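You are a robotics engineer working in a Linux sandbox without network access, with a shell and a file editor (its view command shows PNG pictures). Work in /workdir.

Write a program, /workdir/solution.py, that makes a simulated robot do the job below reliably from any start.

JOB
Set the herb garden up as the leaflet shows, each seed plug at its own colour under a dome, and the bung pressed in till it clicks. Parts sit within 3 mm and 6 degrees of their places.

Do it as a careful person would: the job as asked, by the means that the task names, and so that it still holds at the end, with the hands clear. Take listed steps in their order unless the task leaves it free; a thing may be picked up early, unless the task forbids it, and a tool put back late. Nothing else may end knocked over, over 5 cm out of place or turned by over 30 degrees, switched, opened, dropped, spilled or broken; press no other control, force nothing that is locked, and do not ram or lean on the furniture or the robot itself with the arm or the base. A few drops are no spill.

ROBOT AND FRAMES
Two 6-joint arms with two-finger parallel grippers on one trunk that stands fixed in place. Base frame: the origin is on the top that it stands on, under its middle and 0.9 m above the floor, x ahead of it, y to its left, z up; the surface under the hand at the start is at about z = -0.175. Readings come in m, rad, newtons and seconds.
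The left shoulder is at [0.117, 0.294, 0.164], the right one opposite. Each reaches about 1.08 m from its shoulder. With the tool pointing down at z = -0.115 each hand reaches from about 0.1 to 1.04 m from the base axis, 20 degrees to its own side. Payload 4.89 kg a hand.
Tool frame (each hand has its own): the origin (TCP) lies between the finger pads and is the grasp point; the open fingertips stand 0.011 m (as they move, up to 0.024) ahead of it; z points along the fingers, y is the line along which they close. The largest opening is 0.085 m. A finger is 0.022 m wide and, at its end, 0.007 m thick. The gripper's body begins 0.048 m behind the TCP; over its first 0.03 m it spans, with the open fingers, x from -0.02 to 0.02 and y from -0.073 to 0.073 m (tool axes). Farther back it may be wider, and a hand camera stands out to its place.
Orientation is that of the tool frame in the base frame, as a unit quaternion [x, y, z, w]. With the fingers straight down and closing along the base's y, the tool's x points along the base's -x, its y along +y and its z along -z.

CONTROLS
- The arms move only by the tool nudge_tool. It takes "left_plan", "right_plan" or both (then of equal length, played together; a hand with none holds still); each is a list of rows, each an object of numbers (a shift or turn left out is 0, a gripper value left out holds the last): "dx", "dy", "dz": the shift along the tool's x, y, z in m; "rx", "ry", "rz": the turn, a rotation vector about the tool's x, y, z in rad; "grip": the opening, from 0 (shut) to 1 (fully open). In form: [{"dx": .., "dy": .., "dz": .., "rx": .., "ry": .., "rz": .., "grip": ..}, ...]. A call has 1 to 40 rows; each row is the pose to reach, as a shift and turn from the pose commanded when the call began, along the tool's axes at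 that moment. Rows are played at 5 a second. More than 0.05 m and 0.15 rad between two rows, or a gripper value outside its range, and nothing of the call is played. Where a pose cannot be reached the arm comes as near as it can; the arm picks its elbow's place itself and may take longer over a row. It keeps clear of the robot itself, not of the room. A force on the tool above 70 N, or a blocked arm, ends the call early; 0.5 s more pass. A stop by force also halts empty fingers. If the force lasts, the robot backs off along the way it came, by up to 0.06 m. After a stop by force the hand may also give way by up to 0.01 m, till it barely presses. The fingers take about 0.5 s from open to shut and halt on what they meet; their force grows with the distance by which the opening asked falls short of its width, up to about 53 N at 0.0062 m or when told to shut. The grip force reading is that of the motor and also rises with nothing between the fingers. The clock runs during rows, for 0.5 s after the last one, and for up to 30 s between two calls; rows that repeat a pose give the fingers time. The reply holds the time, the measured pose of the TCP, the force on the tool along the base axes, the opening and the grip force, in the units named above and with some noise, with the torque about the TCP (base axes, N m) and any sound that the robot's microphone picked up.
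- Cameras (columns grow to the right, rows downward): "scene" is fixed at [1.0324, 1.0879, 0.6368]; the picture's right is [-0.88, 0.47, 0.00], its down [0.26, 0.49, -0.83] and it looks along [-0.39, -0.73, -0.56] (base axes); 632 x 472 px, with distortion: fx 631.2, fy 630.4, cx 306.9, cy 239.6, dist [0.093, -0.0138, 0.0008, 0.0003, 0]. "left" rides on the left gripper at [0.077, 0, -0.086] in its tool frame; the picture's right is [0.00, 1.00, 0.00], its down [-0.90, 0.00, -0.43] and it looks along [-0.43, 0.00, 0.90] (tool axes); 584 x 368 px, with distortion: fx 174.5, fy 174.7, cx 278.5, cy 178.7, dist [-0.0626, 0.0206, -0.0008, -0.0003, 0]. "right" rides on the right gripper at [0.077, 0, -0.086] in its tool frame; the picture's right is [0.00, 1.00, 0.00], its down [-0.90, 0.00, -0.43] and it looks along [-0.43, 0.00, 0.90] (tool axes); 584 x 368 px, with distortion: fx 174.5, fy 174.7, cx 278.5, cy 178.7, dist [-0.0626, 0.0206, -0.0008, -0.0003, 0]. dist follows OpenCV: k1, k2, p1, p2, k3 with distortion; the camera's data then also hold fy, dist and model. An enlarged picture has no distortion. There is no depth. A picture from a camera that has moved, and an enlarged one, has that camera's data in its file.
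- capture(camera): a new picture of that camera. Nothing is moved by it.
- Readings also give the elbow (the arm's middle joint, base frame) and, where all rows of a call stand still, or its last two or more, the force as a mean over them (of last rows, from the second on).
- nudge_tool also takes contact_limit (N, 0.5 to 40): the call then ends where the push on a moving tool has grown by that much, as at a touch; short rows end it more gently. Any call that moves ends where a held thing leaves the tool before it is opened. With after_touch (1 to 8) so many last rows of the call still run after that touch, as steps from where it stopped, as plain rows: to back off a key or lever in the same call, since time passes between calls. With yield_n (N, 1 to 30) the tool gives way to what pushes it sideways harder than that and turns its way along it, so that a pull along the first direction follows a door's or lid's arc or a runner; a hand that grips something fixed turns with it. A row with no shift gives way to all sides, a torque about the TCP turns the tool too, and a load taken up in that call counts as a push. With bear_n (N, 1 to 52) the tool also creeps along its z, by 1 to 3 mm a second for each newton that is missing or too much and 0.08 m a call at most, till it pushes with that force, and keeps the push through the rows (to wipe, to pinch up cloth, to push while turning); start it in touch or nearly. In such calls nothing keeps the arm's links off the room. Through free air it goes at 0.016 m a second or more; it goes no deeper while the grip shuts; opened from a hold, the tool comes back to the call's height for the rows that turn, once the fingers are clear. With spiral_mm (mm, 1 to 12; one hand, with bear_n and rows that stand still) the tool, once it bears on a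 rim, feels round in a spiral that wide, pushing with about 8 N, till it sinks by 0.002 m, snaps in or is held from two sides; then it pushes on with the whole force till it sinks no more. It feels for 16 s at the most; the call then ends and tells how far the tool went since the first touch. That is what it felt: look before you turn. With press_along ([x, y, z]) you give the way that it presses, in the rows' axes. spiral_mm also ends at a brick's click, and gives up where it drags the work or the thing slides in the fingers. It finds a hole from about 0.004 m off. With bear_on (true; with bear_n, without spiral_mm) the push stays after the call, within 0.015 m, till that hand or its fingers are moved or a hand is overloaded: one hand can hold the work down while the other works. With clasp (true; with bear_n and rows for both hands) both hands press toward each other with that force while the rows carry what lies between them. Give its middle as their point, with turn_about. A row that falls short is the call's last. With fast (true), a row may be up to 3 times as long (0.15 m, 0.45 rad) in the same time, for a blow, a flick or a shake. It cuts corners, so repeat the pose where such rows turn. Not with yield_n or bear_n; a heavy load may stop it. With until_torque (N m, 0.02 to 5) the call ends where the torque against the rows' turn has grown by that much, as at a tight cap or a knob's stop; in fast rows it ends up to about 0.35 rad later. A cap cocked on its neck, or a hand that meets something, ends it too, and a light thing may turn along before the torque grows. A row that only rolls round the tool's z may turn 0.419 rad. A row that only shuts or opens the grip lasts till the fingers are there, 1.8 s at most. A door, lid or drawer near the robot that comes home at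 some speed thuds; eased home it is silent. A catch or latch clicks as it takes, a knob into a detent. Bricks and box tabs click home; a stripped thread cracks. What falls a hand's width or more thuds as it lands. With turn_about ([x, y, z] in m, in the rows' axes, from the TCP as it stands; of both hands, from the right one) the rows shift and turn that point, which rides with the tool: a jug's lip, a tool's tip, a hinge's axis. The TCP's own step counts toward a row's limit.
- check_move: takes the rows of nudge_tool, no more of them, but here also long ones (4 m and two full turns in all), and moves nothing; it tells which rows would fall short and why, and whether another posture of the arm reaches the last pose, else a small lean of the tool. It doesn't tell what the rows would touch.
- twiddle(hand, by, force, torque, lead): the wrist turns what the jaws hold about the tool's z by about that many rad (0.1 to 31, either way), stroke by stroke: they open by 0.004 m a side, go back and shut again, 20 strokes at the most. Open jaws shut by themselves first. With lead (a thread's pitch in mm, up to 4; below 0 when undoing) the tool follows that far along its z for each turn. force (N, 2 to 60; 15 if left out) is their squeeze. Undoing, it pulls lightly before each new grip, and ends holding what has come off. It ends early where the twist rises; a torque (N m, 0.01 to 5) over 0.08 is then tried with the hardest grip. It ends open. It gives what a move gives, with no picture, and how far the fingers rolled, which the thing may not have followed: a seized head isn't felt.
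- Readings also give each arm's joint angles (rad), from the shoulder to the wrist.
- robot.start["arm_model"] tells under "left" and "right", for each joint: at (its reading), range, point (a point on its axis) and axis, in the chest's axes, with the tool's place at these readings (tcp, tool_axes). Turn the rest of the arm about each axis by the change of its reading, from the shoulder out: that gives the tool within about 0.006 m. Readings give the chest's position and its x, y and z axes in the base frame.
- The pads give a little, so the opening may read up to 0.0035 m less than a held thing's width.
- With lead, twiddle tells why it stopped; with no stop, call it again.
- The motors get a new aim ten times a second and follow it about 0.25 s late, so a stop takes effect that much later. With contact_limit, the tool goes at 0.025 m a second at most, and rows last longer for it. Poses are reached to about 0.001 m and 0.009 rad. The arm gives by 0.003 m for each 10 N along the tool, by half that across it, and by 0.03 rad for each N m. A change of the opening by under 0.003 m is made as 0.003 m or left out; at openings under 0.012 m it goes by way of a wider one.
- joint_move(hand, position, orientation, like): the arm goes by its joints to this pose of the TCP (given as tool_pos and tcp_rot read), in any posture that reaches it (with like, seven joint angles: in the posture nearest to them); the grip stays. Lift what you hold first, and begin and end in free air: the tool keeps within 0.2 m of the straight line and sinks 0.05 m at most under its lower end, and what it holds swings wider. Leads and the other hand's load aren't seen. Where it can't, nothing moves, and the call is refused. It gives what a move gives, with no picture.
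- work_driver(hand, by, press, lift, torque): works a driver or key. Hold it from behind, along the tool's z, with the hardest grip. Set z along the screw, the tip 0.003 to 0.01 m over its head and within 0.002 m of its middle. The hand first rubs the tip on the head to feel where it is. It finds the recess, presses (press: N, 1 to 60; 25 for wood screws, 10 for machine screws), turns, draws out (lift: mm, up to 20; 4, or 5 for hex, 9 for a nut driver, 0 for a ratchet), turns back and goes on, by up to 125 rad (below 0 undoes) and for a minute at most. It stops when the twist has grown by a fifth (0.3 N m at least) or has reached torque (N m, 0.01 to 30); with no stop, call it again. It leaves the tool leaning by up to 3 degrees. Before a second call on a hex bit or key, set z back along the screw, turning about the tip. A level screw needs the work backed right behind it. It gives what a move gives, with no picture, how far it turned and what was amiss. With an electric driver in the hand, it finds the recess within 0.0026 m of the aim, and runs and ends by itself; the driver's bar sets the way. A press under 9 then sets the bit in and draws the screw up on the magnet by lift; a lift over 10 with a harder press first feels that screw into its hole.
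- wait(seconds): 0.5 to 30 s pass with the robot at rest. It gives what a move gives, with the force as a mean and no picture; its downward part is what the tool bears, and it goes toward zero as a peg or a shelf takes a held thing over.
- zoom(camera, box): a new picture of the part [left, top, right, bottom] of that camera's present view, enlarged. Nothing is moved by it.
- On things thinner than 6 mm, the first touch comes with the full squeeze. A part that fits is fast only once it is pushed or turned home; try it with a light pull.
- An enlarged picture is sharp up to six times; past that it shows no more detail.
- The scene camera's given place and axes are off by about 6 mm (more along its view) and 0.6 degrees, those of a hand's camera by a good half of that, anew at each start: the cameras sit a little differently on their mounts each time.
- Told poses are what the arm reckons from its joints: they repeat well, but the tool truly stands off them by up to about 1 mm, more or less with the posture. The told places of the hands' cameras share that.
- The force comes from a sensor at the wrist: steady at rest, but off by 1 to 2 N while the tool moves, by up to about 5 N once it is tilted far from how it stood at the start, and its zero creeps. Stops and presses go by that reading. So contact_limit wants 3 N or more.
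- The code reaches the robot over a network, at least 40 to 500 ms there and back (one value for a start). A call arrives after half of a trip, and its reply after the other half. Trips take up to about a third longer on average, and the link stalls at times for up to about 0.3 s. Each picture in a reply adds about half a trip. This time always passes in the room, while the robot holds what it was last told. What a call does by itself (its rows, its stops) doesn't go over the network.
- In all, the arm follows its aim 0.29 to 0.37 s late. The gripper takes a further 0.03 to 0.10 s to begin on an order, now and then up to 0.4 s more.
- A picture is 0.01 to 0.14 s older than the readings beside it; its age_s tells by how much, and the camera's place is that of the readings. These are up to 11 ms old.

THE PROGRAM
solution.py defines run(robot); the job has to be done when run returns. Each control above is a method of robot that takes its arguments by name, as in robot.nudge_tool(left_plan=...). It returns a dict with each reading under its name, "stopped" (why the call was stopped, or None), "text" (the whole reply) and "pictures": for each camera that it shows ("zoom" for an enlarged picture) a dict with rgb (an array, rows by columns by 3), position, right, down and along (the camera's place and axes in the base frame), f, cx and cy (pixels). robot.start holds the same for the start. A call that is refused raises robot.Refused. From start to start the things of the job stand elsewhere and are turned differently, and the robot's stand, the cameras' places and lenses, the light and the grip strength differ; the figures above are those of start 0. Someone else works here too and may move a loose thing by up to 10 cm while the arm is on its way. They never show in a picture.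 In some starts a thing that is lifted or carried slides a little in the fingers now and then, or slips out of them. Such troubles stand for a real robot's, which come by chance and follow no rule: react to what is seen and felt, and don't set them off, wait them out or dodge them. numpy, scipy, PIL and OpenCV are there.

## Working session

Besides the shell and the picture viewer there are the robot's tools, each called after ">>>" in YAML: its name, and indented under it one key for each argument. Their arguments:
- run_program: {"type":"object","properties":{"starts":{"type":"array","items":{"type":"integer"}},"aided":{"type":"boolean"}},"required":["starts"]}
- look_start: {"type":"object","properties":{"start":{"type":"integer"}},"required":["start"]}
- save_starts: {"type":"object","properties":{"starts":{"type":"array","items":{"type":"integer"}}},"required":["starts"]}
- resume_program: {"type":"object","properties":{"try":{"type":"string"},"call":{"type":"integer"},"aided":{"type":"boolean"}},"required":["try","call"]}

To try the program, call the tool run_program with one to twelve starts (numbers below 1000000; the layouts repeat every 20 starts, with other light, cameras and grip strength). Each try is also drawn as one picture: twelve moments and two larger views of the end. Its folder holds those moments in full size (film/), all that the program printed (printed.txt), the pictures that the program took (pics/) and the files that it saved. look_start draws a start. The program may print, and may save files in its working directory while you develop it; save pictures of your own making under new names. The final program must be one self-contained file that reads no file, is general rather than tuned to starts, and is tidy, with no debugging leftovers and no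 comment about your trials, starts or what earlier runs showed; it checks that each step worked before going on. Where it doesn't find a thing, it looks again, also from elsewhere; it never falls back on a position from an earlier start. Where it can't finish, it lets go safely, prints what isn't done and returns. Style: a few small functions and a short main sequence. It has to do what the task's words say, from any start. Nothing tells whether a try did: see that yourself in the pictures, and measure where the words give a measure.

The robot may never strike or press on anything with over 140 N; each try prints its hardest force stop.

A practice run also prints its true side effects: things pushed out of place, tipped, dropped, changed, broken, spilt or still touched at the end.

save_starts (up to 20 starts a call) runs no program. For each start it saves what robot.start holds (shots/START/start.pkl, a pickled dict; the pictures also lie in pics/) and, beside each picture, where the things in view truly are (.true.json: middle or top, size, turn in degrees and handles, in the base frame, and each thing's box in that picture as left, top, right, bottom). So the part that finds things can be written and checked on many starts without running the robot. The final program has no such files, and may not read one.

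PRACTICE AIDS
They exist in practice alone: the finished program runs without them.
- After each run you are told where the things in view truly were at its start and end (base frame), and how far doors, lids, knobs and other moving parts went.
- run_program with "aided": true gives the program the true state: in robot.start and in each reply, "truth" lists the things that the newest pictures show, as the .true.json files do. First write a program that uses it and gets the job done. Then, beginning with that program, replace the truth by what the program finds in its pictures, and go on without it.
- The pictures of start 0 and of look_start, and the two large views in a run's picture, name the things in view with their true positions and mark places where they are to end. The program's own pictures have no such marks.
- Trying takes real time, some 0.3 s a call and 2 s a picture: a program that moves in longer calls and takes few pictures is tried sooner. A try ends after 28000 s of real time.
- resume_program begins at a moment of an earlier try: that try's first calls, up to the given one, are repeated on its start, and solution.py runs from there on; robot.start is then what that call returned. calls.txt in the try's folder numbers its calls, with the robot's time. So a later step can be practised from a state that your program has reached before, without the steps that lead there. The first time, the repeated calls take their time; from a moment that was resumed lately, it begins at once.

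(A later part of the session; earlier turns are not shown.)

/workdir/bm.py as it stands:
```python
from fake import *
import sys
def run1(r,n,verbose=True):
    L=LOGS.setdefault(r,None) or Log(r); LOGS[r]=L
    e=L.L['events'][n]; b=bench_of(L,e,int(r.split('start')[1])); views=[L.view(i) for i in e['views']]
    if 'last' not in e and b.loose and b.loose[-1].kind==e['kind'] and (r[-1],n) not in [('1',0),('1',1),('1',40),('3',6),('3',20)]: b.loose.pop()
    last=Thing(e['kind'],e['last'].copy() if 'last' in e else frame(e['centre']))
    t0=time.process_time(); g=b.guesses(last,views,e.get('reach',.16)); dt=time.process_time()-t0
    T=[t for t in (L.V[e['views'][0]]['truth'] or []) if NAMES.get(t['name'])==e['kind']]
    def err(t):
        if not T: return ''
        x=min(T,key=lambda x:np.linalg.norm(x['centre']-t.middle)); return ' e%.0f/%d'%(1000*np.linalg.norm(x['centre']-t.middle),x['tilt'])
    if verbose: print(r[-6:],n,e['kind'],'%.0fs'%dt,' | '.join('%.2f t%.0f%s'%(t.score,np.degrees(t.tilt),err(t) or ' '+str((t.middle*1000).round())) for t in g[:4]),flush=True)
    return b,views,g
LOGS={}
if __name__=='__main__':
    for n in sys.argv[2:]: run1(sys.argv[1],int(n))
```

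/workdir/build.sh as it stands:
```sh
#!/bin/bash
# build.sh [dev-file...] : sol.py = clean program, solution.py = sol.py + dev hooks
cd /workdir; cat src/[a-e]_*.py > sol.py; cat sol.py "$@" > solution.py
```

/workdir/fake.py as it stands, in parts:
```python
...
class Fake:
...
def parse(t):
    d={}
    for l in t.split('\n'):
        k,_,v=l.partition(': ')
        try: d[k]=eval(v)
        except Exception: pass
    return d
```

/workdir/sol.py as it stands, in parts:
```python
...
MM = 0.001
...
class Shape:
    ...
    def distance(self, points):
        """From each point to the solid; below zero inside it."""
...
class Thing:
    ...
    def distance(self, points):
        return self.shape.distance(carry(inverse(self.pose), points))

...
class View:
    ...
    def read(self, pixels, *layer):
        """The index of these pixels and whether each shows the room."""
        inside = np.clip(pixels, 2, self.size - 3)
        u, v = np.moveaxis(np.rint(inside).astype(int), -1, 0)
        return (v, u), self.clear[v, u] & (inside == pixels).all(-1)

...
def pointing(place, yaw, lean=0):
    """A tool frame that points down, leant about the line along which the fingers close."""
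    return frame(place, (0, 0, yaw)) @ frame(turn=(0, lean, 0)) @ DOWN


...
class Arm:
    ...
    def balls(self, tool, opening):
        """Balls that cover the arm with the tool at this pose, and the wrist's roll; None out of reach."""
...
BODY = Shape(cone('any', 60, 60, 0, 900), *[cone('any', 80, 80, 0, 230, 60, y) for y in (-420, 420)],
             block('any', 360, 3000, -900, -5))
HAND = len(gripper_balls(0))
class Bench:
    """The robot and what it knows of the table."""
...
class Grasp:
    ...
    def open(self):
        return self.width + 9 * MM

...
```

```bash
cd /workdir && cp -r src src_bak_022 && ./build.sh && awk 'length>120{print FILENAME": "FNR": "length": "$0}' src/*.py; python -m pyflakes sol.py 2>&1 | head; python - <<'E'
import ast,re,collections
s=open('/workdir/sol.py').read(); t=ast.parse(s)
names=[n.name for n in ast.walk(t) if isinstance(n,(ast.FunctionDef,ast.ClassDef))]+[x.id for n in t.body if isinstance(n,ast.Assign) for tt in n.targets for x in ast.walk(tt) if isinstance(x,ast.Name)]+[a.asname or a.name for n in t.body if isinstance(n,(ast.Import,ast.ImportFrom)) for a in n.names]
for n in names:
    if len(re.findall(r'\b'+n+r'\b',s))<2: print('unused',n)
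for f in ast.walk(t):
    if isinstance(f,ast.FunctionDef):
        used={x.id for x in ast.walk(f) if isinstance(x,ast.Name)}
        for a in f.args.args+([f.args.vararg] if f.args.vararg else []):
            if a.arg not in used and a.arg not in('self','_'): print('arg',f.name,a.arg)
E
grep -n -B3 -A25 "== bung" runs/022_start31/dev.txt | cut -c1-220 | head -90
```

```text
src/a_kit.py: 183: 124:     'lamp': Shape(block('sage', 30, 30, 0, 20.5), block('sage', 30, 30, 20.5, 26), block('sage', 21.5, 69, 9, 25, 0, -49.5),
src/a_kit.py: 190: 123:     'cup': Shape(cone('dark', 12.5, 15, 0, 31), cone('dark', 22.4, 22.4, 31.5, 32.5), cone('dark', 18.7, 18.7, 32.5, 38.5),
src/a_kit.py: 192: 125:     'dome': Shape(cone('pale', 22.3, 22.3, 0, 19), cone('pale', 22.3, 15.9, 19, 32.3), cone('pale', 11.8, 11.8, 32.3, 32.3)),
src/b_sight.py: 22: 123:     xx, yy, xy = (cv2.GaussianBlur(cv2.transform(a * b, np.ones((1, 3))), (0, 0), .9) for a, b in ((x, x), (y, y), (x, y)))
src/b_sight.py: 43: 121:                                 & (v0 <= value) & (value <= v1 + .01) for h, spread, s0, s1, v0, v1 in COLOURS.values()])
src/b_sight.py: 142: 121:             moves = np.array(list(product(*[np.linspace(-1, 1, 2 * min(int(width / 1.5), n) + 1) for n in (12, 12, 3)])))
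src/b_sight.py: 284: 122:             total = total + grain(cv2.remap(image, pixels, None, cv2.INTER_LINEAR, borderMode=cv2.BORDER_REPLICATE), 12) \
src/d_job.py: 56: 123:         poses = next((route(height) for limit, height in product(limits, heights) if is_clear(route(height), limit)), None)
src/d_job.py: 68: 121:         needed = np.vstack([posture[0] for posture in (arm.balls(pose, .085) for pose in poses) if posture] or [[9] * 4])
src/d_job.py: 132: 124:                 if all((other.kind == thing.kind and other.tilt < .3) or weight(other) < weight(thing) for other in rivals):
src/d_job.py: 182: 122:                  for thing in find_fallen(last.kind, view, np.r_[last.middle[:2], floor], reach, 6 if reach > .1 else 14)]
src/d_job.py: 197: 122:             if rough.score > .15 and len(spots) < 3 and all(np.linalg.norm(rough.middle - spot) > .035 for spot in spots):
src/d_job.py: 217: 124:         stations = sorted((np.array([x, y, self.level]) for x in (.1, .27, .44, .61, .78) for y in np.arange(-.5, .6, .25)),
src/d_job.py: 226: 123:                 self.scan(view, [other for other in GRASPS if other in (kind, *SMALL) or other not in known], station, .22)
src/d_job.py: 243: 129:             return min(other.distance(spot + .02 * UP) for other in self.loose + self.built + self.scenery if other is not thing)
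src/e_main.py: 69: 121:     """Grasps from above the part's top. The steeply leant ones only serve to draw a round part out of a tight corner."""
src/e_main.py: 93: 127:         tool = pointing(thing.middle, np.arctan2(axis[1], axis[0]) + turn, lean) @ frame((0, 0, 5 * MM - finger_reach(length)))
src/e_main.py: 165: 122:     """The arm, thing and grasp that serve best both to pick the part and to put it down again; None if there are none."""
python3.13: No module named pyflakes
unused run
arg read layer
317-  fit sits_right dome [79] (310.1 51.3 71.4) y15 t1.5 s0.77 moved [0.1 -0.5 -0.1] [-1.3 0.8 0.0] 
318-  fit sits_right dome [79] (310.3 52.1 71.5) y15 t0.0 s0.76 moved [0.2 0.8 0.0] [0.0 0.0 0.0] 
319-  sits dome True in tank (46.6 -24.9 70.5) y0 t0.0
320:== bung (100, -38, 0) cpu 238 call 445
321-  plan cost 0.81 left (190.1 378.8 4.5) y0 t0.0 tool [200.3 389.0 39.3] y45 l46 of 1 REST [422.7 409.8 38.5] y45 l46
322-  #450 t1096 left  [264.1 481.5 125.0] F [0.7 0.7 1.2] open 30.8 0.1  
323-  fit inspect bung [80] (190.1 378.8 4.5) y0 t0.0 s0.77 moved [-0.0 0.1 0.0] [0.0 0.0 0.0] 
324-  #452 t1098 left  [218.4 415.4 125.9] F [1.4 0.7 1.4] open 30.8 0.1  !! {'left hand out of reach, approached as far as the arm can': "row 3 (row 3: the arm would meet the robot's body; short by 0.005 m and 0.017 rad
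325-  #453 t1099 left  [218.5 415.6 125.9] F [1.2 0.5 1.1] open 30.8 0.0  !! {'left hand out of reach, approached as far as the arm can': "row 1 (row 1: the arm would meet the robot's body; short by 0.022 m and 0.07 rad)
326-  #454 t1102 left contact_limit=4 [209.0 401.6 78.5] F [0.8 0.5 1.3] open 30.8 0.1  !! {'left hand out of reach, approached as far as the arm can': "row 14 (row 14: the arm would meet the robot's body; short by 0.004
327-  #455 t1103 left  [205.3 396.0 97.4] F [0.8 0.0 1.5] open 30.8 0.1  !! {'left hand out of reach, approached as far as the arm can': "row 1 (row 1: the arm would meet the robot's body; short by 0.005 m and 0.0 rad)"}
328-  plan cost 0.95 left (190.1 378.8 4.5) y0 t0.0 tool [204.0 382.6 39.4] y15 l46 of 1 REST [422.7 409.8 38.5] y45 l46
329-  #456 t1107 left  [205.6 396.2 97.7] F [1.1 0.5 1.3] open 30.8 0.1  !! {'left hand out of reach, approached as far as the arm can': "row 1 (row 1: the arm would meet the robot's body; short by 0.02 m and 0.0 rad)"}
330-  plan cost 1.21 left (190.1 378.8 4.5) y0 t0.0 tool [202.6 386.1 39.4] y30 l46 of 1 REST [422.7 409.8 38.5] y45 l46
331-  fit inspect bung [81] (190.1 378.9 4.5) y0 t0.0 s0.79 moved [0.0 0.0 0.0] [0.0 0.0 0.0] 
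332-  #459 t1116 left  [210.9 392.6 125.2] F [1.1 0.5 1.7] open 30.8 0.1  !! {'left hand out of reach, approached as far as the arm can': "row 4 (row 4: the arm would meet the robot's body; short by 0.011 m and 0.035 rad
333-  #463 t1123 left contact_limit=4 [202.8 386.5 38.8] F [1.2 -0.2 2.1] open 30.8 0.1  
334-  #464 t1125 left  [202.8 386.5 38.9] F [1.0 0.0 2.2] open 21.6 50.2  
335-  #465 t1126 left  [202.5 386.2 112.8] F [1.6 0.2 1.7] open 21.6 50.3  !! {'left hand out of reach, approached as far as the arm can': "row 3 (row 3: the arm would meet the robot's body; short by 0.007 m and 0.0 rad)
336-  #466 t1135 left contact_limit=4 [203.1 386.7 39.1] F [1.3 0.4 2.2] open 21.6 50.7 touch 
337-  #467 t1136 left  [203.0 386.6 39.1] F [1.2 0.3 1.8] open 31.2 0.1  
338-  fit recheck post [82, 83] (268.2 305.2 3.8) y-0 t0.0 s0.60 moved [-0.3 -0.3 -0.8] [0.0 0.0 -0.6] 
339-  SEEK 6 bung [82, 83] [191.5 380.1 13.6] t4 0.73 | [190.8 379.8 14.7] t11 0.61
340-    CLOSE 7 bung [84] [190.8 379.7 15.5] t1 0.80 | [188.5 377.3 11.1] t14 0.68
341-  plan cost 1.21 left (190.7 379.8 4.4) y0 t0.7 tool [203.6 386.9 39.1] y30 l46 of 1 REST [200.3 389.1 39.4] y45 l46
342-  fit inspect bung [85] (190.2 379.7 4.6) y0 t0.7 s0.78 moved [-0.5 -0.1 0.2] [0.0 0.0 -0.0] 
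343-  #484 t1194 left  [209.8 392.3 125.4] F [1.4 0.6 1.4] open 31.2 0.2  !! {'left hand out of reach, approached as far as the arm can': "row 4 (row 4: the arm would meet the robot's body; short by 0.008 m and 0.035 rad
344-  #488 t1202 left contact_limit=4 [203.0 387.0 38.8] F [1.4 -0.1 1.9] open 31.2 0.1  
345-  #489 t1203 left  [202.9 387.1 39.5] F [1.6 -0.2 1.9] open 21.6 50.8  
```

```bash
cd /workdir && sed -n 345,400p runs/022_start31/dev.txt | cut -c1-200; sed -n 1,75p runs/022_start31/dev.txt | cut -c1-150 | grep -v "^  #"
```

```text
  #489 t1203 left  [202.9 387.1 39.5] F [1.6 -0.2 1.9] open 21.6 50.8  
  #490 t1205 left  [203.4 387.1 114.0] F [1.4 -0.3 1.1] open 21.6 50.3  !! {'left hand out of reach, approached as far as the arm can': "row 3 (row 3: the arm would meet the robot's body; short by 0.0
  #491 t1213 left contact_limit=4 [203.3 387.1 39.0] F [1.5 0.1 2.4] open 21.6 50.4 touch 
  #492 t1215 left  [203.3 387.1 39.0] F [1.2 -0.1 1.7] open 31.2 0.0  
  fit recheck post [86, 87] (269.5 305.2 2.3) y-2 t0.0 s0.68 moved [1.3 0.0 -1.5] [0.0 0.0 -1.6] 
  SEEK 8 bung [86, 87] [191.5 381.9 12.9] t4 0.73 | [191.5 380.9 14.5] t6 0.72
    CLOSE 9 bung [88] [190.6 380.5 15.3] t1 0.80 | [192.1 381.3 23.3] t174 0.66
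  plan cost 1.21 left (190.5 380.6 4.1) y-0 t0.8 tool [203.4 387.6 38.8] y30 l46 of 1 REST [200.5 389.9 39.3] y45 l46
  fit inspect bung [89] (190.1 380.6 4.4) y-0 t0.8 s0.79 moved [-0.4 0.0 0.3] [-0.0 -0.0 0.0] 
  #509 t1271 left  [208.9 393.6 125.8] F [1.4 0.1 1.6] open 31.2 0.1  !! {'left hand out of reach, approached as far as the arm can': "row 4 (row 4: the arm would meet the robot's body; short by 0.008
  #513 t1279 left contact_limit=4 [203.0 387.9 39.0] F [1.2 -0.6 2.0] open 31.2 0.0  
  #514 t1280 left  [203.1 387.8 38.9] F [1.3 -0.3 1.9] open 21.6 50.4  
  #515 t1282 left  [202.7 387.5 113.4] F [1.3 -0.1 1.3] open 21.6 50.5  !! {'left hand out of reach, approached as far as the arm can': "row 3 (row 3: the arm would meet the robot's body; short by 0.0
  #516 t1290 left contact_limit=4 [202.8 387.7 40.7] F [1.5 0.3 2.2] open 21.6 50.5 touch 
  #517 t1291 left  [202.7 387.6 40.6] F [1.2 -0.1 1.6] open 31.2 0.1  
  fit recheck post [90, 91] (269.1 304.9 1.7) y-2 t0.0 s0.66 moved [-0.3 -0.3 -0.6] [0.0 0.0 -0.5] 
  SEEK 10 bung [90, 91] [191.0 380.9 14.2] t6 0.63 | [190.1 380.8 16.7] t16 0.63
    CLOSE 11 bung [92] [189.7 381.0 16.2] t7 0.71 | [191.3 381.4 25.5] t19 0.67
  plan cost 1.00 left (188.3 381.0 5.1) y0 t7.3 tool [202.1 386.2 41.7] y30 l38 of 1 REST [419.9 407.0 41.7] y45 l31
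  fit inspect bung [93] (188.2 380.6 5.4) y0 t7.3 s0.77 moved [-0.1 -0.4 0.2] [0.0 0.0 -0.0] 
  #538 t1355 left contact_limit=4 [201.7 386.1 74.6] F [1.0 -0.2 1.8] open 31.2 0.2  !! {'left hand out of reach, approached as far as the arm can': "row 7 (row 7: the arm would meet the robot's body;
  #539 t1356 left  [201.8 384.9 121.5] F [1.1 -0.1 1.5] open 31.2 0.0  !! {'left hand out of reach, approached as far as the arm can': "row 2 (row 2: the arm would meet the robot's body; short by 0.00
  plan cost 1.20 left (188.2 380.6 5.4) y0 t7.3 tool [203.1 383.3 41.8] y15 l39 of 1 REST [419.9 407.0 41.7] y45 l32
  fit inspect bung [94] (187.9 380.8 5.6) y0 t7.3 s0.77 moved [-0.3 0.2 0.2] [0.0 0.0 -0.0] 
  #546 t1372 left contact_limit=4 [203.1 382.6 42.2] F [0.8 -0.5 2.3] open 31.2 0.0  
  #547 t1373 left  [202.5 383.5 42.2] F [1.4 -0.2 2.1] open 21.6 50.5  
  #549 t1381 left contact_limit=4 [420.1 406.9 43.1] F [1.0 0.6 1.8] open 21.6 50.6 touch 
  #550 t1383 left  [420.1 406.9 43.1] F [0.8 0.5 1.0] open 30.8 0.1  
  SEEK 12 bung [95, 96] [413.5 399.8 14.8] t3 0.61 | [413.2 399.8 15.8] t3 0.59
    CLOSE 13 bung [97, 98] [413.6 400.0 14.7] t1 0.71 | [413.1 400.2 14.8] t1 0.69
  plan cost 0.02 left (413.8 400.0 3.6) y-154 t1.2 tool [413.0 399.9 40.7] y26 l-1 of 1 
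  fit inspect bung [99] (413.5 399.5 3.8) y-154 t1.2 s0.77 moved [-0.4 -0.4 0.3] [-0.0 0.0 0.0] 
  #567 t1436 left contact_limit=4 [411.9 399.2 41.8] F [0.0 0.5 0.8] open 30.8 0.0  
  #568 t1438 left  [411.8 399.3 41.8] F [-0.1 0.1 0.8] open 21.6 50.9  
  #570 t1444 left  [364.4 54.3 132.3] F [0.3 0.5 0.7] open 21.6 51.0  
  hold bung [100] (365.1 53.8 93.8) y165 t0.2 s0.61 moved [-0.1 0.0 -0.5] [0.1 -0.1 -0.0]
  fit track deck [100] (256.7 64.4 63.0) y15 t0.0 s0.64/0.87 moved [-1.6 -0.1 0.0] [0.0 0.0 0.2] 
  #572 t1446 left contact_limit=8 [362.9 55.2 111.7] F [0.3 0.4 1.2] open 21.6 50.4  
  #576 t1452 left contact_limit=5 [363.2 54.4 105.0] F [0.2 0.1 -0.2] open 21.6 50.7 touch 
  #577 t1454 left  [363.2 54.4 105.0] F [-0.4 0.7 3.4] open 21.6 50.7  
  #578 t1455 left  [363.2 54.5 104.8] F [-0.9 -0.6 10.6] open 21.6 50.3  
  #579 t1456 left  [363.1 53.9 103.8] F [-2.0 3.2 15.9] open 21.6 50.3  
  #580 t1457 left  [362.7 54.3 102.4] F [-3.7 1.5 23.1] open 21.6 50.8  
  #581 t1458 left  [362.7 54.4 100.1] F [-4.0 -0.7 24.4] open 21.6 51.1  !! {'heard': 'snap'}
  #582 t1459 left  [362.7 54.4 100.1] F [-0.5 -1.3 5.2] open 21.6 49.8  
  #583 t1460 left  [362.7 54.4 100.1] F [0.4 -2.1 3.0] open 21.6 50.4  
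  eased bung True off [0.3 -0.2 -1.4]
  #584 t1462 left  [362.2 55.0 99.0] F [-0.2 0.4 1.1] open 31.2 0.0  
  fit track deck [101] (257.0 64.5 63.0) y15 t0.0 s0.64/0.89 moved [0.3 0.1 0.0] [0.0 0.0 -0.2] 
  fit sits_right bung [101] (363.8 54.1 62.0) y15 t0.1 s0.78 moved [0.3 0.1 -1.0] [0.1 0.1 -0.0] 
  fit sits_right bung [101] (363.6 54.2 63.0) y15 t0.0 s0.78 moved [-0.1 0.1 0.0] [0.0 0.0 -0.0] 
  sits bung True in tank (99.8 -37.1 62.0) y0 t0.0
== post (0, 83, 45) cpu 320 call 587
  plan cost 0.21 left (269.1 304.9 1.7) y-2 t0.0 tool [272.6 304.7 127.7] y-2 l10 of 1 
  fit inspect post [102] (268.1 305.6 2.4) y-2 t0.0 s0.74 moved [-1.0 0.7 0.7] [0.0 0.0 0.6] 
  #594 t1481 left contact_limit=4 [271.7 305.2 129.0] F [0.5 0.3 1.3] open 25.2 0.1  
  fit true_camera tank [6, 7, 8, 9] (257.5 63.7 0.5) y15 t0.0 s0.69 moved [3.0 2.4 9.1] [0.0 0.0 -0.8] cal [3.5 3.8 -5.4 -7.1 -3.3 2.2]
  fit true_camera tank [10, 11, 12, 13] (259.1 63.5 1.0) y15 t0.0 s0.72 moved [1.5 -0.2 0.5] [0.0 0.0 -0.1] cal [3.8 2.5 2.2 2.6 0.6 -2.6]
  fit survey leaflet [0, 1, 2, 3, 4, 5] (500.0 -98.7 -2.8) y-90 t59.3 s0.65 moved [-1.2 2.9 3.0] [-0.0 0.4 -0.2] 
== pump (-60, 0, 12) cpu 62 call 42
  loose deck (413.4 400.4 3.4) y-92 t0.0 0.46
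  loose cup (226.3 286.3 3.4) y0 t0.0 0.29
  loose dome (224.1 -299.9 3.9) y0 t0.0 0.41
  loose lamp (342.5 742.2 4.8) y86 t0.0 0.22
  loose cup (448.1 -109.6 3.5) y0 t0.0 0.74
  loose cup (299.7 -108.9 3.8) y0 t0.0 0.77
  loose cup (447.7 -237.7 3.6) y0 t0.0 0.82
  loose cup (372.7 -302.1 2.7) y0 t0.0 0.82
  loose cup (373.7 -173.1 3.6) y0 t0.0 0.82
  loose dome (299.3 -237.2 4.0) y0 t0.0 0.65
  loose dome (225.8 -108.9 4.0) y0 t0.0 0.68
  loose dome (373.5 -109.6 3.8) y0 t0.0 0.7
  loose dome (446.4 -301.7 4.3) y0 t0.0 0.77
  loose green (372.9 -237.2 4.4) y0 t0.0 0.81
  loose yellow (447.7 -173.5 5.3) y0 t0.0 0.73
  loose red (303.5 -298.1 3.6) y0 t0.0 0.5
  loose blue (271.4 -180.7 3.4) y0 t0.0 0.61
  loose leaflet (500.0 -98.7 -2.8) y-90 t59.3 0.65
  plan cost 3.52 left (206.0 308.8 2.5) y0 t0.0 tool [206.0 294.9 42.9] y-90 l46 of 1 REST [131.4 204.7 41.3] y-0 l46
  fit inspect pump [17] (206.5 308.6 2.6) y0 t0.0 s0.72 moved [0.4 -0.3 0.1] [0.0 0.0 0.0] 
  fit recheck cup [18, 19] (219.6 288.7 3.5) y0 t0.0 s0.16 moved [-6.8 2.3 0.1] [0.0 0.0 0.0] 
  SEEK 0 pump [18, 19] [119.0 206.3 22.3] t5 0.68 | [241.0 363.9 29.2] t11 0.35
    CLOSE 1 pump [20] [118.2 205.5 21.4] t2 0.70 | [118.7 205.5 21.1] t1 0.69
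  plan cost 0.43 left (117.6 205.9 -0.1) y90 t1.8 tool [124.5 201.7 44.7] y-30 l22 of 1 
  fit inspect pump [21] (118.3 205.9 0.0) y90 t1.8 s0.70 moved [0.7 0.0 0.1] [0.0 0.0 -0.0] 
  hold pump [22] (201.7 46.7 46.9) y75 t1.2 s0.68 moved [0.6 -0.4 0.2] [-1.3 0.6 -0.0]
  eased pump True off [0.1 -0.5 -0.8]
  fit sits_right pump [23] (201.9 48.9 14.1) y15 t1.0 s0.76 moved [0.8 1.0 1.1] [0.6 -0.8 -0.0] 
  fit sits_right pump [23] (201.4 48.4 13.0) y15 t0.0 s0.76 moved [-0.5 -0.5 0.0] [0.0 0.0 -0.0] 
  sits pump True in tank (-59.6 0.4 12.0) y-0 t0.0
  fit regard tank [24] (257.4 63.9 1.0) y15 t0.0 s0.74 moved [-0.1 -0.0 0.0] [0.0 0.0 -0.0] 
  fit regard tank [24] (257.3 63.9 1.0) y15 t0.0 s0.74 moved [-0.1 -0.0 0.0] [0.0 0.0 -0.1] 
== deck (0, 0, 62) cpu 106 call 91
  plan cost 0.21 left (413.4 400.4 3.4) y-92 t0.0 tool [384.5 401.6 37.0] y-2 l0 of 1 
  fit inspect deck [25] (412.5 399.6 3.7) y-92 t0.0 s0.79 moved [-0.9 -0.8 0.2] [0.0 0.0 -0.1] 
  hold deck [26] (257.6 64.2 97.3) y15 t0.6 s0.66 moved [-0.1 -0.1 1.0] [-0.7 -0.1 0.3]
  eased deck True off [-0.4 -0.0 0.6]
  fit sits_right deck [27] (257.1 64.0 62.8) y15 t0.2 s0.78 moved [-0.3 0.1 -0.2] [0.1 0.1 0.1] 
  fit sits_right deck [27] (256.9 63.9 63.0) y15 t0.0 s0.77 moved [-0.1 -0.0 0.0] [0.0 0.0 0.1] 
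  sits deck True in tank (0.0 0.0 62.0) y0 t0.0
  fit regard deck [28] (257.1 64.4 63.0) y15 t0.0 s0.82 moved [-0.2 0.1 0.0] [0.0 0.0 0.1] 
  fit regard tank [28] (257.6 64.0 1.0) y15 t0.0 s0.77 moved [0.5 -0.4 0.0] [0.0 0.0 0.0] 
  colours ('green', 'yellow', 'red', 'purple', 'blue')
== cup (-92, 24, -24) cpu 109 call 114
  fit recheck post [29] (268.5 305.5 4.6) y0 t0.0 s0.74 moved [0.3 0.1 0.0] [0.0 0.0 2.7] 
  fit recheck bung [29] (190.1 378.8 4.5) y0 t0.0 s0.70 moved [-0.4 0.3 0.2] [0.0 0.0 0.0] 
  SEEK 2 cup [29] [254.0 379.7 23.2] t133 0.30 | [114.2 439.2 35.3] t157 0.29
    CLOSE 3 cup [30] [260.9 388.3 41.3] t129 0.32 | [258.3 384.2 36.7] t147 0.28
    CLOSE 4 cup [] 
    CLOSE 5 cup [31] [126.9 337.1 28.5] t69 0.20 | [146.6 356.8 26.9] t69 0.19
  plan cost 0.16 left (448.1 -109.6 3.5) y0 t0.0 tool [448.1 -109.6 60.5] y-45 l0 of 5 
  fit inspect cup [32] (446.2 -109.0 4.1) y0 t0.0 s0.78 moved [-1.9 0.7 0.6] [0.0 0.0 0.0] 
  hold cup [33] (162.9 63.0 93.3) y31 t0.4 s0.60 moved [0.2 0.2 0.1] [0.1 0.1 -0.0]
```

```bash
cd /workdir && cat fake.py | head -40; cat t18.py | head -30; python - <<'E'
import pickle,re,glob
seen=set()
for f in sorted(glob.glob('runs/*/dev.txt')):
    for l in open(f):
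        if "robot's body" in l or 'out of reach' in l:
            print(f.split('/')[1], l[:60].strip(), re.findall(r"\(row \d+: ([^;]*);",l)[:1])
E
```

```text
from dv import *
class Fake:
    Refused=Exception
    def __init__(s,start): s.start=pickle.load(open(f'/workdir/shots/{start%20}/start.pkl','rb'))
def bench_of(L,e,start):
    b=Bench(Fake(start)); b.level=e['level']; b.built=[Thing(k,p.copy(),.7) for k,p in e['built']]; b.loose=[Thing(k,p.copy(),.7) for k,p in e['loose']]
    b.scenery=[Thing('leaflet',f['pose'],f['score']) for f in L.fits if f['kind']=='leaflet' and f['who']=='survey']
    for arm in b.arms:
        rests=[frame(arm.base*(1,1,0),(0,0,arm.side*sw))@pointing((.44,0,b.level+.4),0) for sw in(-.2,0,.3,.6,.9)]
        rests=[p for p in rests if b.cost(arm,p,.085,.025)<.5] or rests[:1]
        arm.rests=[(p,arm.balls(p,.085)[0]) for p in rests]
    return b
def parse(t):
    d={}
    for l in t.split('\n'):
        k,_,v=l.partition(': ')
        try: d[k]=eval(v)
        except Exception: pass
    return d
from bm import *
import sol
L=Log('020_start11'); e=L.L['events'][-1]; b=bench_of(L,e,11)
def why(b,arm,tool,op,ignore=None):
    posture=arm.balls(tool,op)
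    if posture is None: return 'reach'
    balls,roll=posture; r={}
    for t in b.loose+b.built+b.scenery:
        if t is not ignore: d=t.distance(balls[:,:3])-balls[:,3]; r[t.kind+str(d.argmin())]=d.min()
    d=BODY.distance(balls[:HAND+18,:3])-balls[:HAND+18,3]; r['BODY%d'%d.argmin()]=d.min()
    r['other']=max(apart(balls,p)-.03 for _,p in b.other(arm).rests)
    r['table']=(balls[:,2]-balls[:,3]).min()-b.level+.0035
    k=min(r,key=r.get); return '%s %.0f'%(k,r[k]*1000)
print([(t.kind,(t.middle*1000).round()) for t in b.loose])
bung=Thing('bung',frame((.1921,.3789,.003)),.7); b.loose=[t for t in b.loose if t.kind in('post','lamp')]+[bung]
if __name__=='__main__':
  for arm in b.arms:
    rows=[]
    for g in grasps(bung):
        p=Plan(0,arm,bung,g); h=pick_height(b,bung,p.tool); P=(p.tool,raised(p.tool,h/3),raised(p.tool,h*2/3),raised(p.tool,h),overlook(p.tool,h))
        c=[b.cost(arm,q,g.open,ignore=bung) for q in P]
        rows.append((max(c[:3]),np.degrees(heading(p.tool)).round(),np.degrees(lean_of(p.tool)).round(),[why(b,arm,q,g.open,bung) for q in P]))
    rows.sort(key=lambda r:r[0])
    for r in rows[:8]: print(arm.name,round(r[0],2),*r[1:])
009_start4 #80 t272 right  [298.5 428.3 152.0] F [0.1 -0.2 -0.6] open ['the arm would meet the other arm']
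012_start0 #471 t1337 right  [240.4 313.5 183.3] F [0.5 0.1 -1.3] ope ['the arm would meet the other arm']
012_start0 #472 t1338 left  [499.7 420.2 225.3] F [1.5 -2.4 1.4] open ['the arm would meet the other arm']
012_start0 #473 t1339 right  [240.4 313.5 183.4] F [0.4 0.1 -1.0] ope ['the arm would meet the other arm']
012_start0 #474 t1341 left  [499.7 420.2 225.3] F [1.3 -2.4 1.4] open ['the arm would meet the other arm']
012_start4 #214 t588 right  [238.5 320.6 197.8] F [-0.1 0.1 -0.3] ope ['the arm would meet the other arm']
012_start4 #215 t589 left  [500.5 419.9 219.7] F [0.6 0.1 -0.9] open ['the arm would meet the other arm']
012_start4 #232 t640 right  [357.1 277.2 138.6] F [-0.1 0.5 0.1] open ['the arm would meet the other arm']
012_start4 #233 t642 left  [499.8 420.0 219.8] F [0.4 1.0 0.6] open 2 ['the arm would meet the other arm']
012_start4 #234 t644 right  [357.1 277.1 138.4] F [-0.2 0.5 0.0] open ['the arm would meet the other arm']
012_start4 #235 t645 left  [499.8 420.0 219.8] F [0.7 0.5 0.6] open 2 ['the arm would meet the other arm']
016_start3 #612 t1882 left  [428.7 -217.8 138.6] F [-0.1 1.0 0.0] ope ['the arm would meet the other arm']
016_start3 #613 t1884 right  [492.2 -332.0 221.2] F [0.1 -0.9 -0.2] o ['the arm would meet the other arm']
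016_start3 #614 t1885 left  [428.7 -217.8 138.3] F [0.0 0.9 0.0] open ['the arm would meet the other arm']
016_start3 #615 t1886 right  [492.1 -332.0 221.1] F [0.3 -0.9 -0.2] o ['the arm would meet the other arm']
016_start3 #674 t2102 right  [430.6 -188.9 -50.1] F [1.1 -0.4 -1.4] o ["the arm would meet the robot's body"]
016_start3 #675 t2103 right contact_limit=4 [430.6 -188.9 -50.1] F [1 ["the arm would meet the robot's body"]
016_start3 #682 t2128 right  [432.1 -186.9 -51.1] F [0.9 0.0 -1.6] op ["the arm would meet the robot's body"]
016_start3 #683 t2130 right contact_limit=4 [432.1 -186.9 -51.1] F [0 ["the arm would meet the robot's body"]
021_start11 #133 t394 right  [193.2 372.2 302.3] F [0.0 1.4 0.4] open ['joint 3 at its end (1 is at the shoulder)']
021_start11 #134 t396 left  [459.2 424.5 355.7] F [0.3 -0.3 0.7] open ['the arm would meet the other arm']
021_start11 #135 t398 right  [193.2 372.1 302.0] F [-0.4 1.4 1.0] open ['joint 3 at its end (1 is at the shoulder)']
021_start11 #136 t399 left  [459.4 424.4 355.8] F [0.1 -0.5 0.4] open ['the arm would meet the other arm']
021_start11 #149 t428 right  [215.7 372.4 310.7] F [0.0 0.7 0.7] open ['joint 3 at its end (1 is at the shoulder)']
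021_start11 #151 t432 right  [215.1 371.2 315.2] F [-0.6 0.7 0.3] open ['joint 3 at its end (1 is at the shoulder)']
021_start11 #152 t433 right  [214.6 369.6 318.9] F [-0.5 1.4 -0.1] ope ['joint 3 at its end (1 is at the shoulder)']
021_start11 #153 t435 left  [434.6 489.9 326.6] F [0.0 -0.3 0.4] open ['the arm would meet the other arm']
021_start11 #154 t443 right  [214.3 369.0 323.3] F [-0.7 1.0 0.3] open ['joint 3 at its end (1 is at the shoulder)']
021_start11 #155 t444 left  [433.4 488.0 325.4] F [0.0 0.1 0.1] open 3 ['the arm would meet the other arm']
021_start11 #156 t450 right  [213.7 366.8 330.5] F [-0.4 1.3 1.0] open ['joint 3 at its end (1 is at the shoulder)']
021_start11 #157 t453 left  [290.0 495.3 163.7] F [-0.1 -0.3 0.3] open ['the arm would meet the other arm']
021_start11 #158 t465 right  [213.8 366.6 330.8] F [-0.1 0.9 0.6] open ['joint 3 at its end (1 is at the shoulder)']
021_start11 #159 t466 left  [290.1 495.4 163.8] F [0.2 -0.5 0.5] open ['the arm would meet the other arm']
021_start11 #160 t472 right  [213.8 366.6 330.8] F [-0.5 0.7 1.0] open ['joint 3 at its end (1 is at the shoulder)']
021_start11 #161 t473 left  [290.1 495.4 163.7] F [0.2 -0.3 0.3] open ['the arm would meet the other arm']
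021_start11 #174 t513 right  [213.5 368.2 319.2] F [-0.7 1.1 0.7] open ['joint 3 at its end (1 is at the shoulder)']
021_start11 #176 t516 right  [213.7 367.1 322.9] F [-0.6 0.8 1.2] open ['joint 3 at its end (1 is at the shoulder)']
021_start11 #177 t517 right  [213.0 365.6 326.9] F [-0.7 1.1 0.2] open ['joint 3 at its end (1 is at the shoulder)']
021_start11 #178 t519 left  [450.7 479.8 344.7] F [0.2 -0.1 0.6] open ['the arm would meet the other arm']
021_start11 #179 t520 right  [212.7 363.8 334.3] F [-0.6 0.8 0.4] open ['joint 3 at its end (1 is at the shoulder)']
022_start31 #452 t1098 left  [218.4 415.4 125.9] F [1.4 0.7 1.4] open ["the arm would meet the robot's body"]
022_start31 #453 t1099 left  [218.5 415.6 125.9] F [1.2 0.5 1.1] open ["the arm would meet the robot's body"]
022_start31 #454 t1102 left contact_limit=4 [209.0 401.6 78.5] F [0.8 ["the arm would meet the robot's body"]
022_start31 #455 t1103 left  [205.3 396.0 97.4] F [0.8 0.0 1.5] open 3 ["the arm would meet the robot's body"]
022_start31 #456 t1107 left  [205.6 396.2 97.7] F [1.1 0.5 1.3] open 3 ["the arm would meet the robot's body"]
022_start31 #459 t1116 left  [210.9 392.6 125.2] F [1.1 0.5 1.7] open ["the arm would meet the robot's body"]
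022_start31 #465 t1126 left  [202.5 386.2 112.8] F [1.6 0.2 1.7] open ["the arm would meet the robot's body"]
022_start31 #484 t1194 left  [209.8 392.3 125.4] F [1.4 0.6 1.4] open ["the arm would meet the robot's body"]
022_start31 #490 t1205 left  [203.4 387.1 114.0] F [1.4 -0.3 1.1] open ["the arm would meet the robot's body"]
022_start31 #509 t1271 left  [208.9 393.6 125.8] F [1.4 0.1 1.6] open ["the arm would meet the robot's body"]
022_start31 #515 t1282 left  [202.7 387.5 113.4] F [1.3 -0.1 1.3] open ["the arm would meet the robot's body"]
022_start31 #538 t1355 left contact_limit=4 [201.7 386.1 74.6] F [1.0 ["the arm would meet the robot's body"]
022_start31 #539 t1356 left  [201.8 384.9 121.5] F [1.1 -0.1 1.5] open ["the arm would meet the robot's body"]
```

```bash
cd /workdir && cat > t23.py <<'E'
from fake import *
import sol
b=Bench(Fake(11)); arm=b.arms[0]; print(arm.base)
def clear(arm,tool,op):
    r=arm.balls(tool,op)
    if r is None: return None
    B=r[0]; hand=B[:HAND]; w=B[HAND:HAND+12]
    out=[]
    for nm,a in (('hand',hand),('wr',w)):
        for nm2,o in (('fore',B[HAND+18:HAND+24]),('upper',B[HAND+24:HAND+30]),('sh',B[HAND+30:])):
            D=np.linalg.norm(a[:,None,:3]-o[:,:3],axis=2)-a[:,3:]-o[:,3]
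            i,j=np.unravel_index(D.argmin(),D.shape); out.append('%s-%s %.0f(%d,%d)'%(nm,nm2,D.min()*1000,i,j))
    d=BODY.distance(B[:HAND+18,:3])-B[:HAND+18,3]; out.append('BODY %.0f(%d)'%(d.min()*1000,d.argmin()))
    return ' | '.join(out)
for p,y,l,tag in [((218.4,415.4,125.9),45,46,'lim'),((209,401.6,78.5),45,46,'lim'),((205.3,396,97.4),45,46,'lim'),((210.9,392.6,125.2),30,46,'lim'),((202.5,386.2,112.8),30,46,'lim'),((201.7,386.1,74.6),30,38,'lim'),((201.8,384.9,121.5),30,38,'lim'),
   ((203,383.3,42),15,39,'ok'),((203,383.3,80),15,39,'ok'),((203,383.3,125),15,39,'ok'),((203,386,39),30,46,'ok'),((203,386,80),30,46,'ok'),((206,295,43),-90,46,'ok'),((206,295,125),-90,46,'ok')]:
    print(tag,p,y,l,clear(arm,pointing(np.array(p)*MM,np.radians(y),np.radians(l)),.031))
E
python t23.py; python - <<'E'
import pickle
L=pickle.load(open('/workdir/runs/022_start31/log.pkl','rb'))
for n,name,t in L['notes']:
    if n in(452,454,538): print(t[:900]); print()
E
```

```text
[0.0601 0.4201 0.164 ]
lim (218.4, 415.4, 125.9) 45 46 hand-fore 92(58,5) | hand-upper 16(33,0) | hand-sh 13(33,5) | wr-fore 24(7,5) | wr-upper 97(5,0) | wr-sh 94(5,5) | BODY 44(42)
lim (209, 401.6, 78.5) 45 46 hand-fore 92(58,5) | hand-upper 10(58,0) | hand-sh 7(58,4) | wr-fore 24(7,5) | wr-upper 72(5,0) | wr-sh 69(5,5) | BODY 36(42)
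lim (205.3, 396, 97.4) 45 46 hand-fore 93(58,5) | hand-upper 13(58,0) | hand-sh 10(58,4) | wr-fore 24(7,5) | wr-upper 69(5,0) | wr-sh 66(5,5) | BODY 33(42)
lim (210.9, 392.6, 125.2) 30 46 hand-fore 86(58,5) | hand-upper 19(33,0) | hand-sh 16(33,5) | wr-fore 24(7,5) | wr-upper 100(5,0) | wr-sh 97(5,4) | BODY 40(41)
lim (202.5, 386.2, 112.8) 30 46 hand-fore 86(58,5) | hand-upper 18(34,0) | hand-sh 15(34,5) | wr-fore 24(7,5) | wr-upper 86(5,0) | wr-sh 83(5,4) | BODY 33(42)
lim (201.7, 386.1, 74.6) 30 38 hand-fore 85(58,5) | hand-upper -1(58,0) | hand-sh -7(58,4) | wr-fore 24(7,5) | wr-upper 64(5,0) | wr-sh 61(5,4) | BODY 33(42)
lim (201.8, 384.9, 121.5) 30 38 hand-fore 85(58,5) | hand-upper 12(34,0) | hand-sh 9(34,5) | wr-fore 24(7,5) | wr-upper 76(5,0) | wr-sh 73(5,4) | BODY 33(42)
ok (203, 383.3, 42) 15 39 hand-fore 75(58,5) | hand-upper 14(58,0) | hand-sh 5(58,4) | wr-fore 24(7,5) | wr-upper 72(6,1) | wr-sh 76(5,4) | BODY 25(9)
ok (203, 383.3, 80) 15 39 hand-fore 75(58,5) | hand-upper 23(58,0) | hand-sh 15(58,4) | wr-fore 24(7,5) | wr-upper 83(5,0) | wr-sh 79(5,4) | BODY 37(41)
ok (203, 383.3, 125) 15 39 hand-fore 75(58,5) | hand-upper 25(34,0) | hand-sh 21(33,4) | wr-fore 24(7,5) | wr-upper 94(5,0) | wr-sh 91(5,4) | BODY 37(41)
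ok (203, 386, 39) 30 46 hand-fore 86(58,5) | hand-upper 10(58,0) | hand-sh 5(58,4) | wr-fore 24(7,5) | wr-upper 79(6,1) | wr-sh 78(5,4) | BODY 20(9)
ok (203, 386, 80) 30 46 hand-fore 86(58,5) | hand-upper 20(58,0) | hand-sh 14(58,4) | wr-fore 24(7,5) | wr-upper 81(5,0) | wr-sh 78(5,4) | BODY 33(42)
ok (206, 295, 43) -90 46 hand-fore 5(58,5) | hand-upper 119(49,0) | hand-sh 97(58,1) | wr-fore 24(7,5) | wr-upper 93(6,1) | wr-sh 112(6,5) | BODY 24(1)
ok (206, 295, 125) -90 46 hand-fore 5(58,5) | hand-upper 106(49,0) | hand-sh 89(34,0) | wr-fore 24(7,5) | wr-upper 131(6,2) | wr-sh 145(5,3) | BODY 78(34)
t: 1097.9
left_tool_pos: [0.2184, 0.4154, 0.1259]
left_tcp_rot: [-0.36, 0.873, -0.126, -0.305]
left_wrist_force: [1.4, 0.7, 1.4]
left_wrist_torque: [0.05, 0.06, -0.02]
left_opening: 0.0308
left_grip_force: 0.1
left_joint angles: [-0.859, -0.44, 0.0, 2.463, 1.353, 1.618, -0.058]
left_elbow: [-0.0529, 0.2791, 0.549]
left hand out of reach, approached as far as the arm can: row 3 (row 3: the arm would meet the robot's body; short by 0.005 m and 0.017 rad)
right_tool_pos: [0.4909, -0.3323, 0.3958]
right_tcp_rot: [-0.103, 0.995, 0.0, -0.001]
right_wrist_force: [0.7, 0.9, -0.7]
right_wrist_torque: [-0.12, 0.09, -0.01]
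right_opening: 0.0532
right_grip_force: 0.0
right_joint angles: [-0.108, -0.162, 0.0, 1.593, 1.429, 1.571, -0.312]
right_elbow: [-0.008, -0.4061, 0.583]
left joints allow a turn about the tool's z of: [0.0, -0.349]
chest position: [-0.0, 0.0001, 0.1641]
chest axes: [[1.0, 0.0, 0.

t: 1102.4
left_tool_pos: [0.209, 0.4016, 0.0785]
left_tcp_rot: [-0.355, 0.861, -0.141, -0.336]
left_wrist_force: [0.8, 0.5, 1.3]
left_wrist_torque: [0.08, 0.0, 0.0]
left_opening: 0.0308
left_grip_force: 0.1
left_joint angles: [-0.848, -0.316, 0.0, 2.559, 1.497, 1.613, -0.049]
left_elbow: [-0.022, 0.3159, 0.5681]
left hand out of reach, approached as far as the arm can: row 14 (row 14: the arm would meet the robot's body; short by 0.004 m and 0.0 rad)
right_tool_pos: [0.4909, -0.3323, 0.3958]
right_tcp_rot: [-0.102, 0.995, 0.0, -0.001]
right_wrist_force: [0.5, 0.8, -0.7]
right_wrist_torque: [-0.11, 0.06, -0.01]
right_opening: 0.0532
right_grip_force: 0.0
right_joint angles: [-0.108, -0.162, 0.0, 1.593, 1.429, 1.571, -0.312]
right_elbow: [-0.008, -0.4061, 0.583]
left joints allow a turn about the tool's z of: [0.349, -0.698]
chest position: [-0.0, 0.0001, 0.1641]
chest axes: [[1.0, 0.0, 0.

t: 1355.1
left_tool_pos: [0.2017, 0.3861, 0.0746]
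left_tcp_rot: [-0.255, 0.91, -0.053, -0.324]
left_wrist_force: [1.0, -0.2, 1.8]
left_wrist_torque: [0.12, -0.02, -0.03]
left_opening: 0.0312
left_grip_force: 0.2
left_joint angles: [-0.606, -0.349, 0.0, 2.571, 1.559, 1.676, -0.023]
left_elbow: [-0.056, 0.3309, 0.5627]
left hand out of reach, approached as far as the arm can: row 7 (row 7: the arm would meet the robot's body; short by 0.006 m and 0.0 rad)
right_tool_pos: [0.4909, -0.3324, 0.3969]
right_tcp_rot: [-0.102, 0.995, 0.0, -0.003]
right_wrist_force: [0.8, 1.2, 0.1]
right_wrist_torque: [-0.16, 0.11, 0.01]
right_opening: 0.0532
right_grip_force: 0.0
right_joint angles: [-0.108, -0.161, 0.0, 1.588, 1.422, 1.573, -0.312]
right_elbow: [-0.007, -0.4059, 0.5842]
left joints allow a turn about the tool's z of: [0.698, 0.0]
chest position: [-0.0, 0.0001, 0.1641]
chest axes: [[1.0, 0.0, 0.0
```

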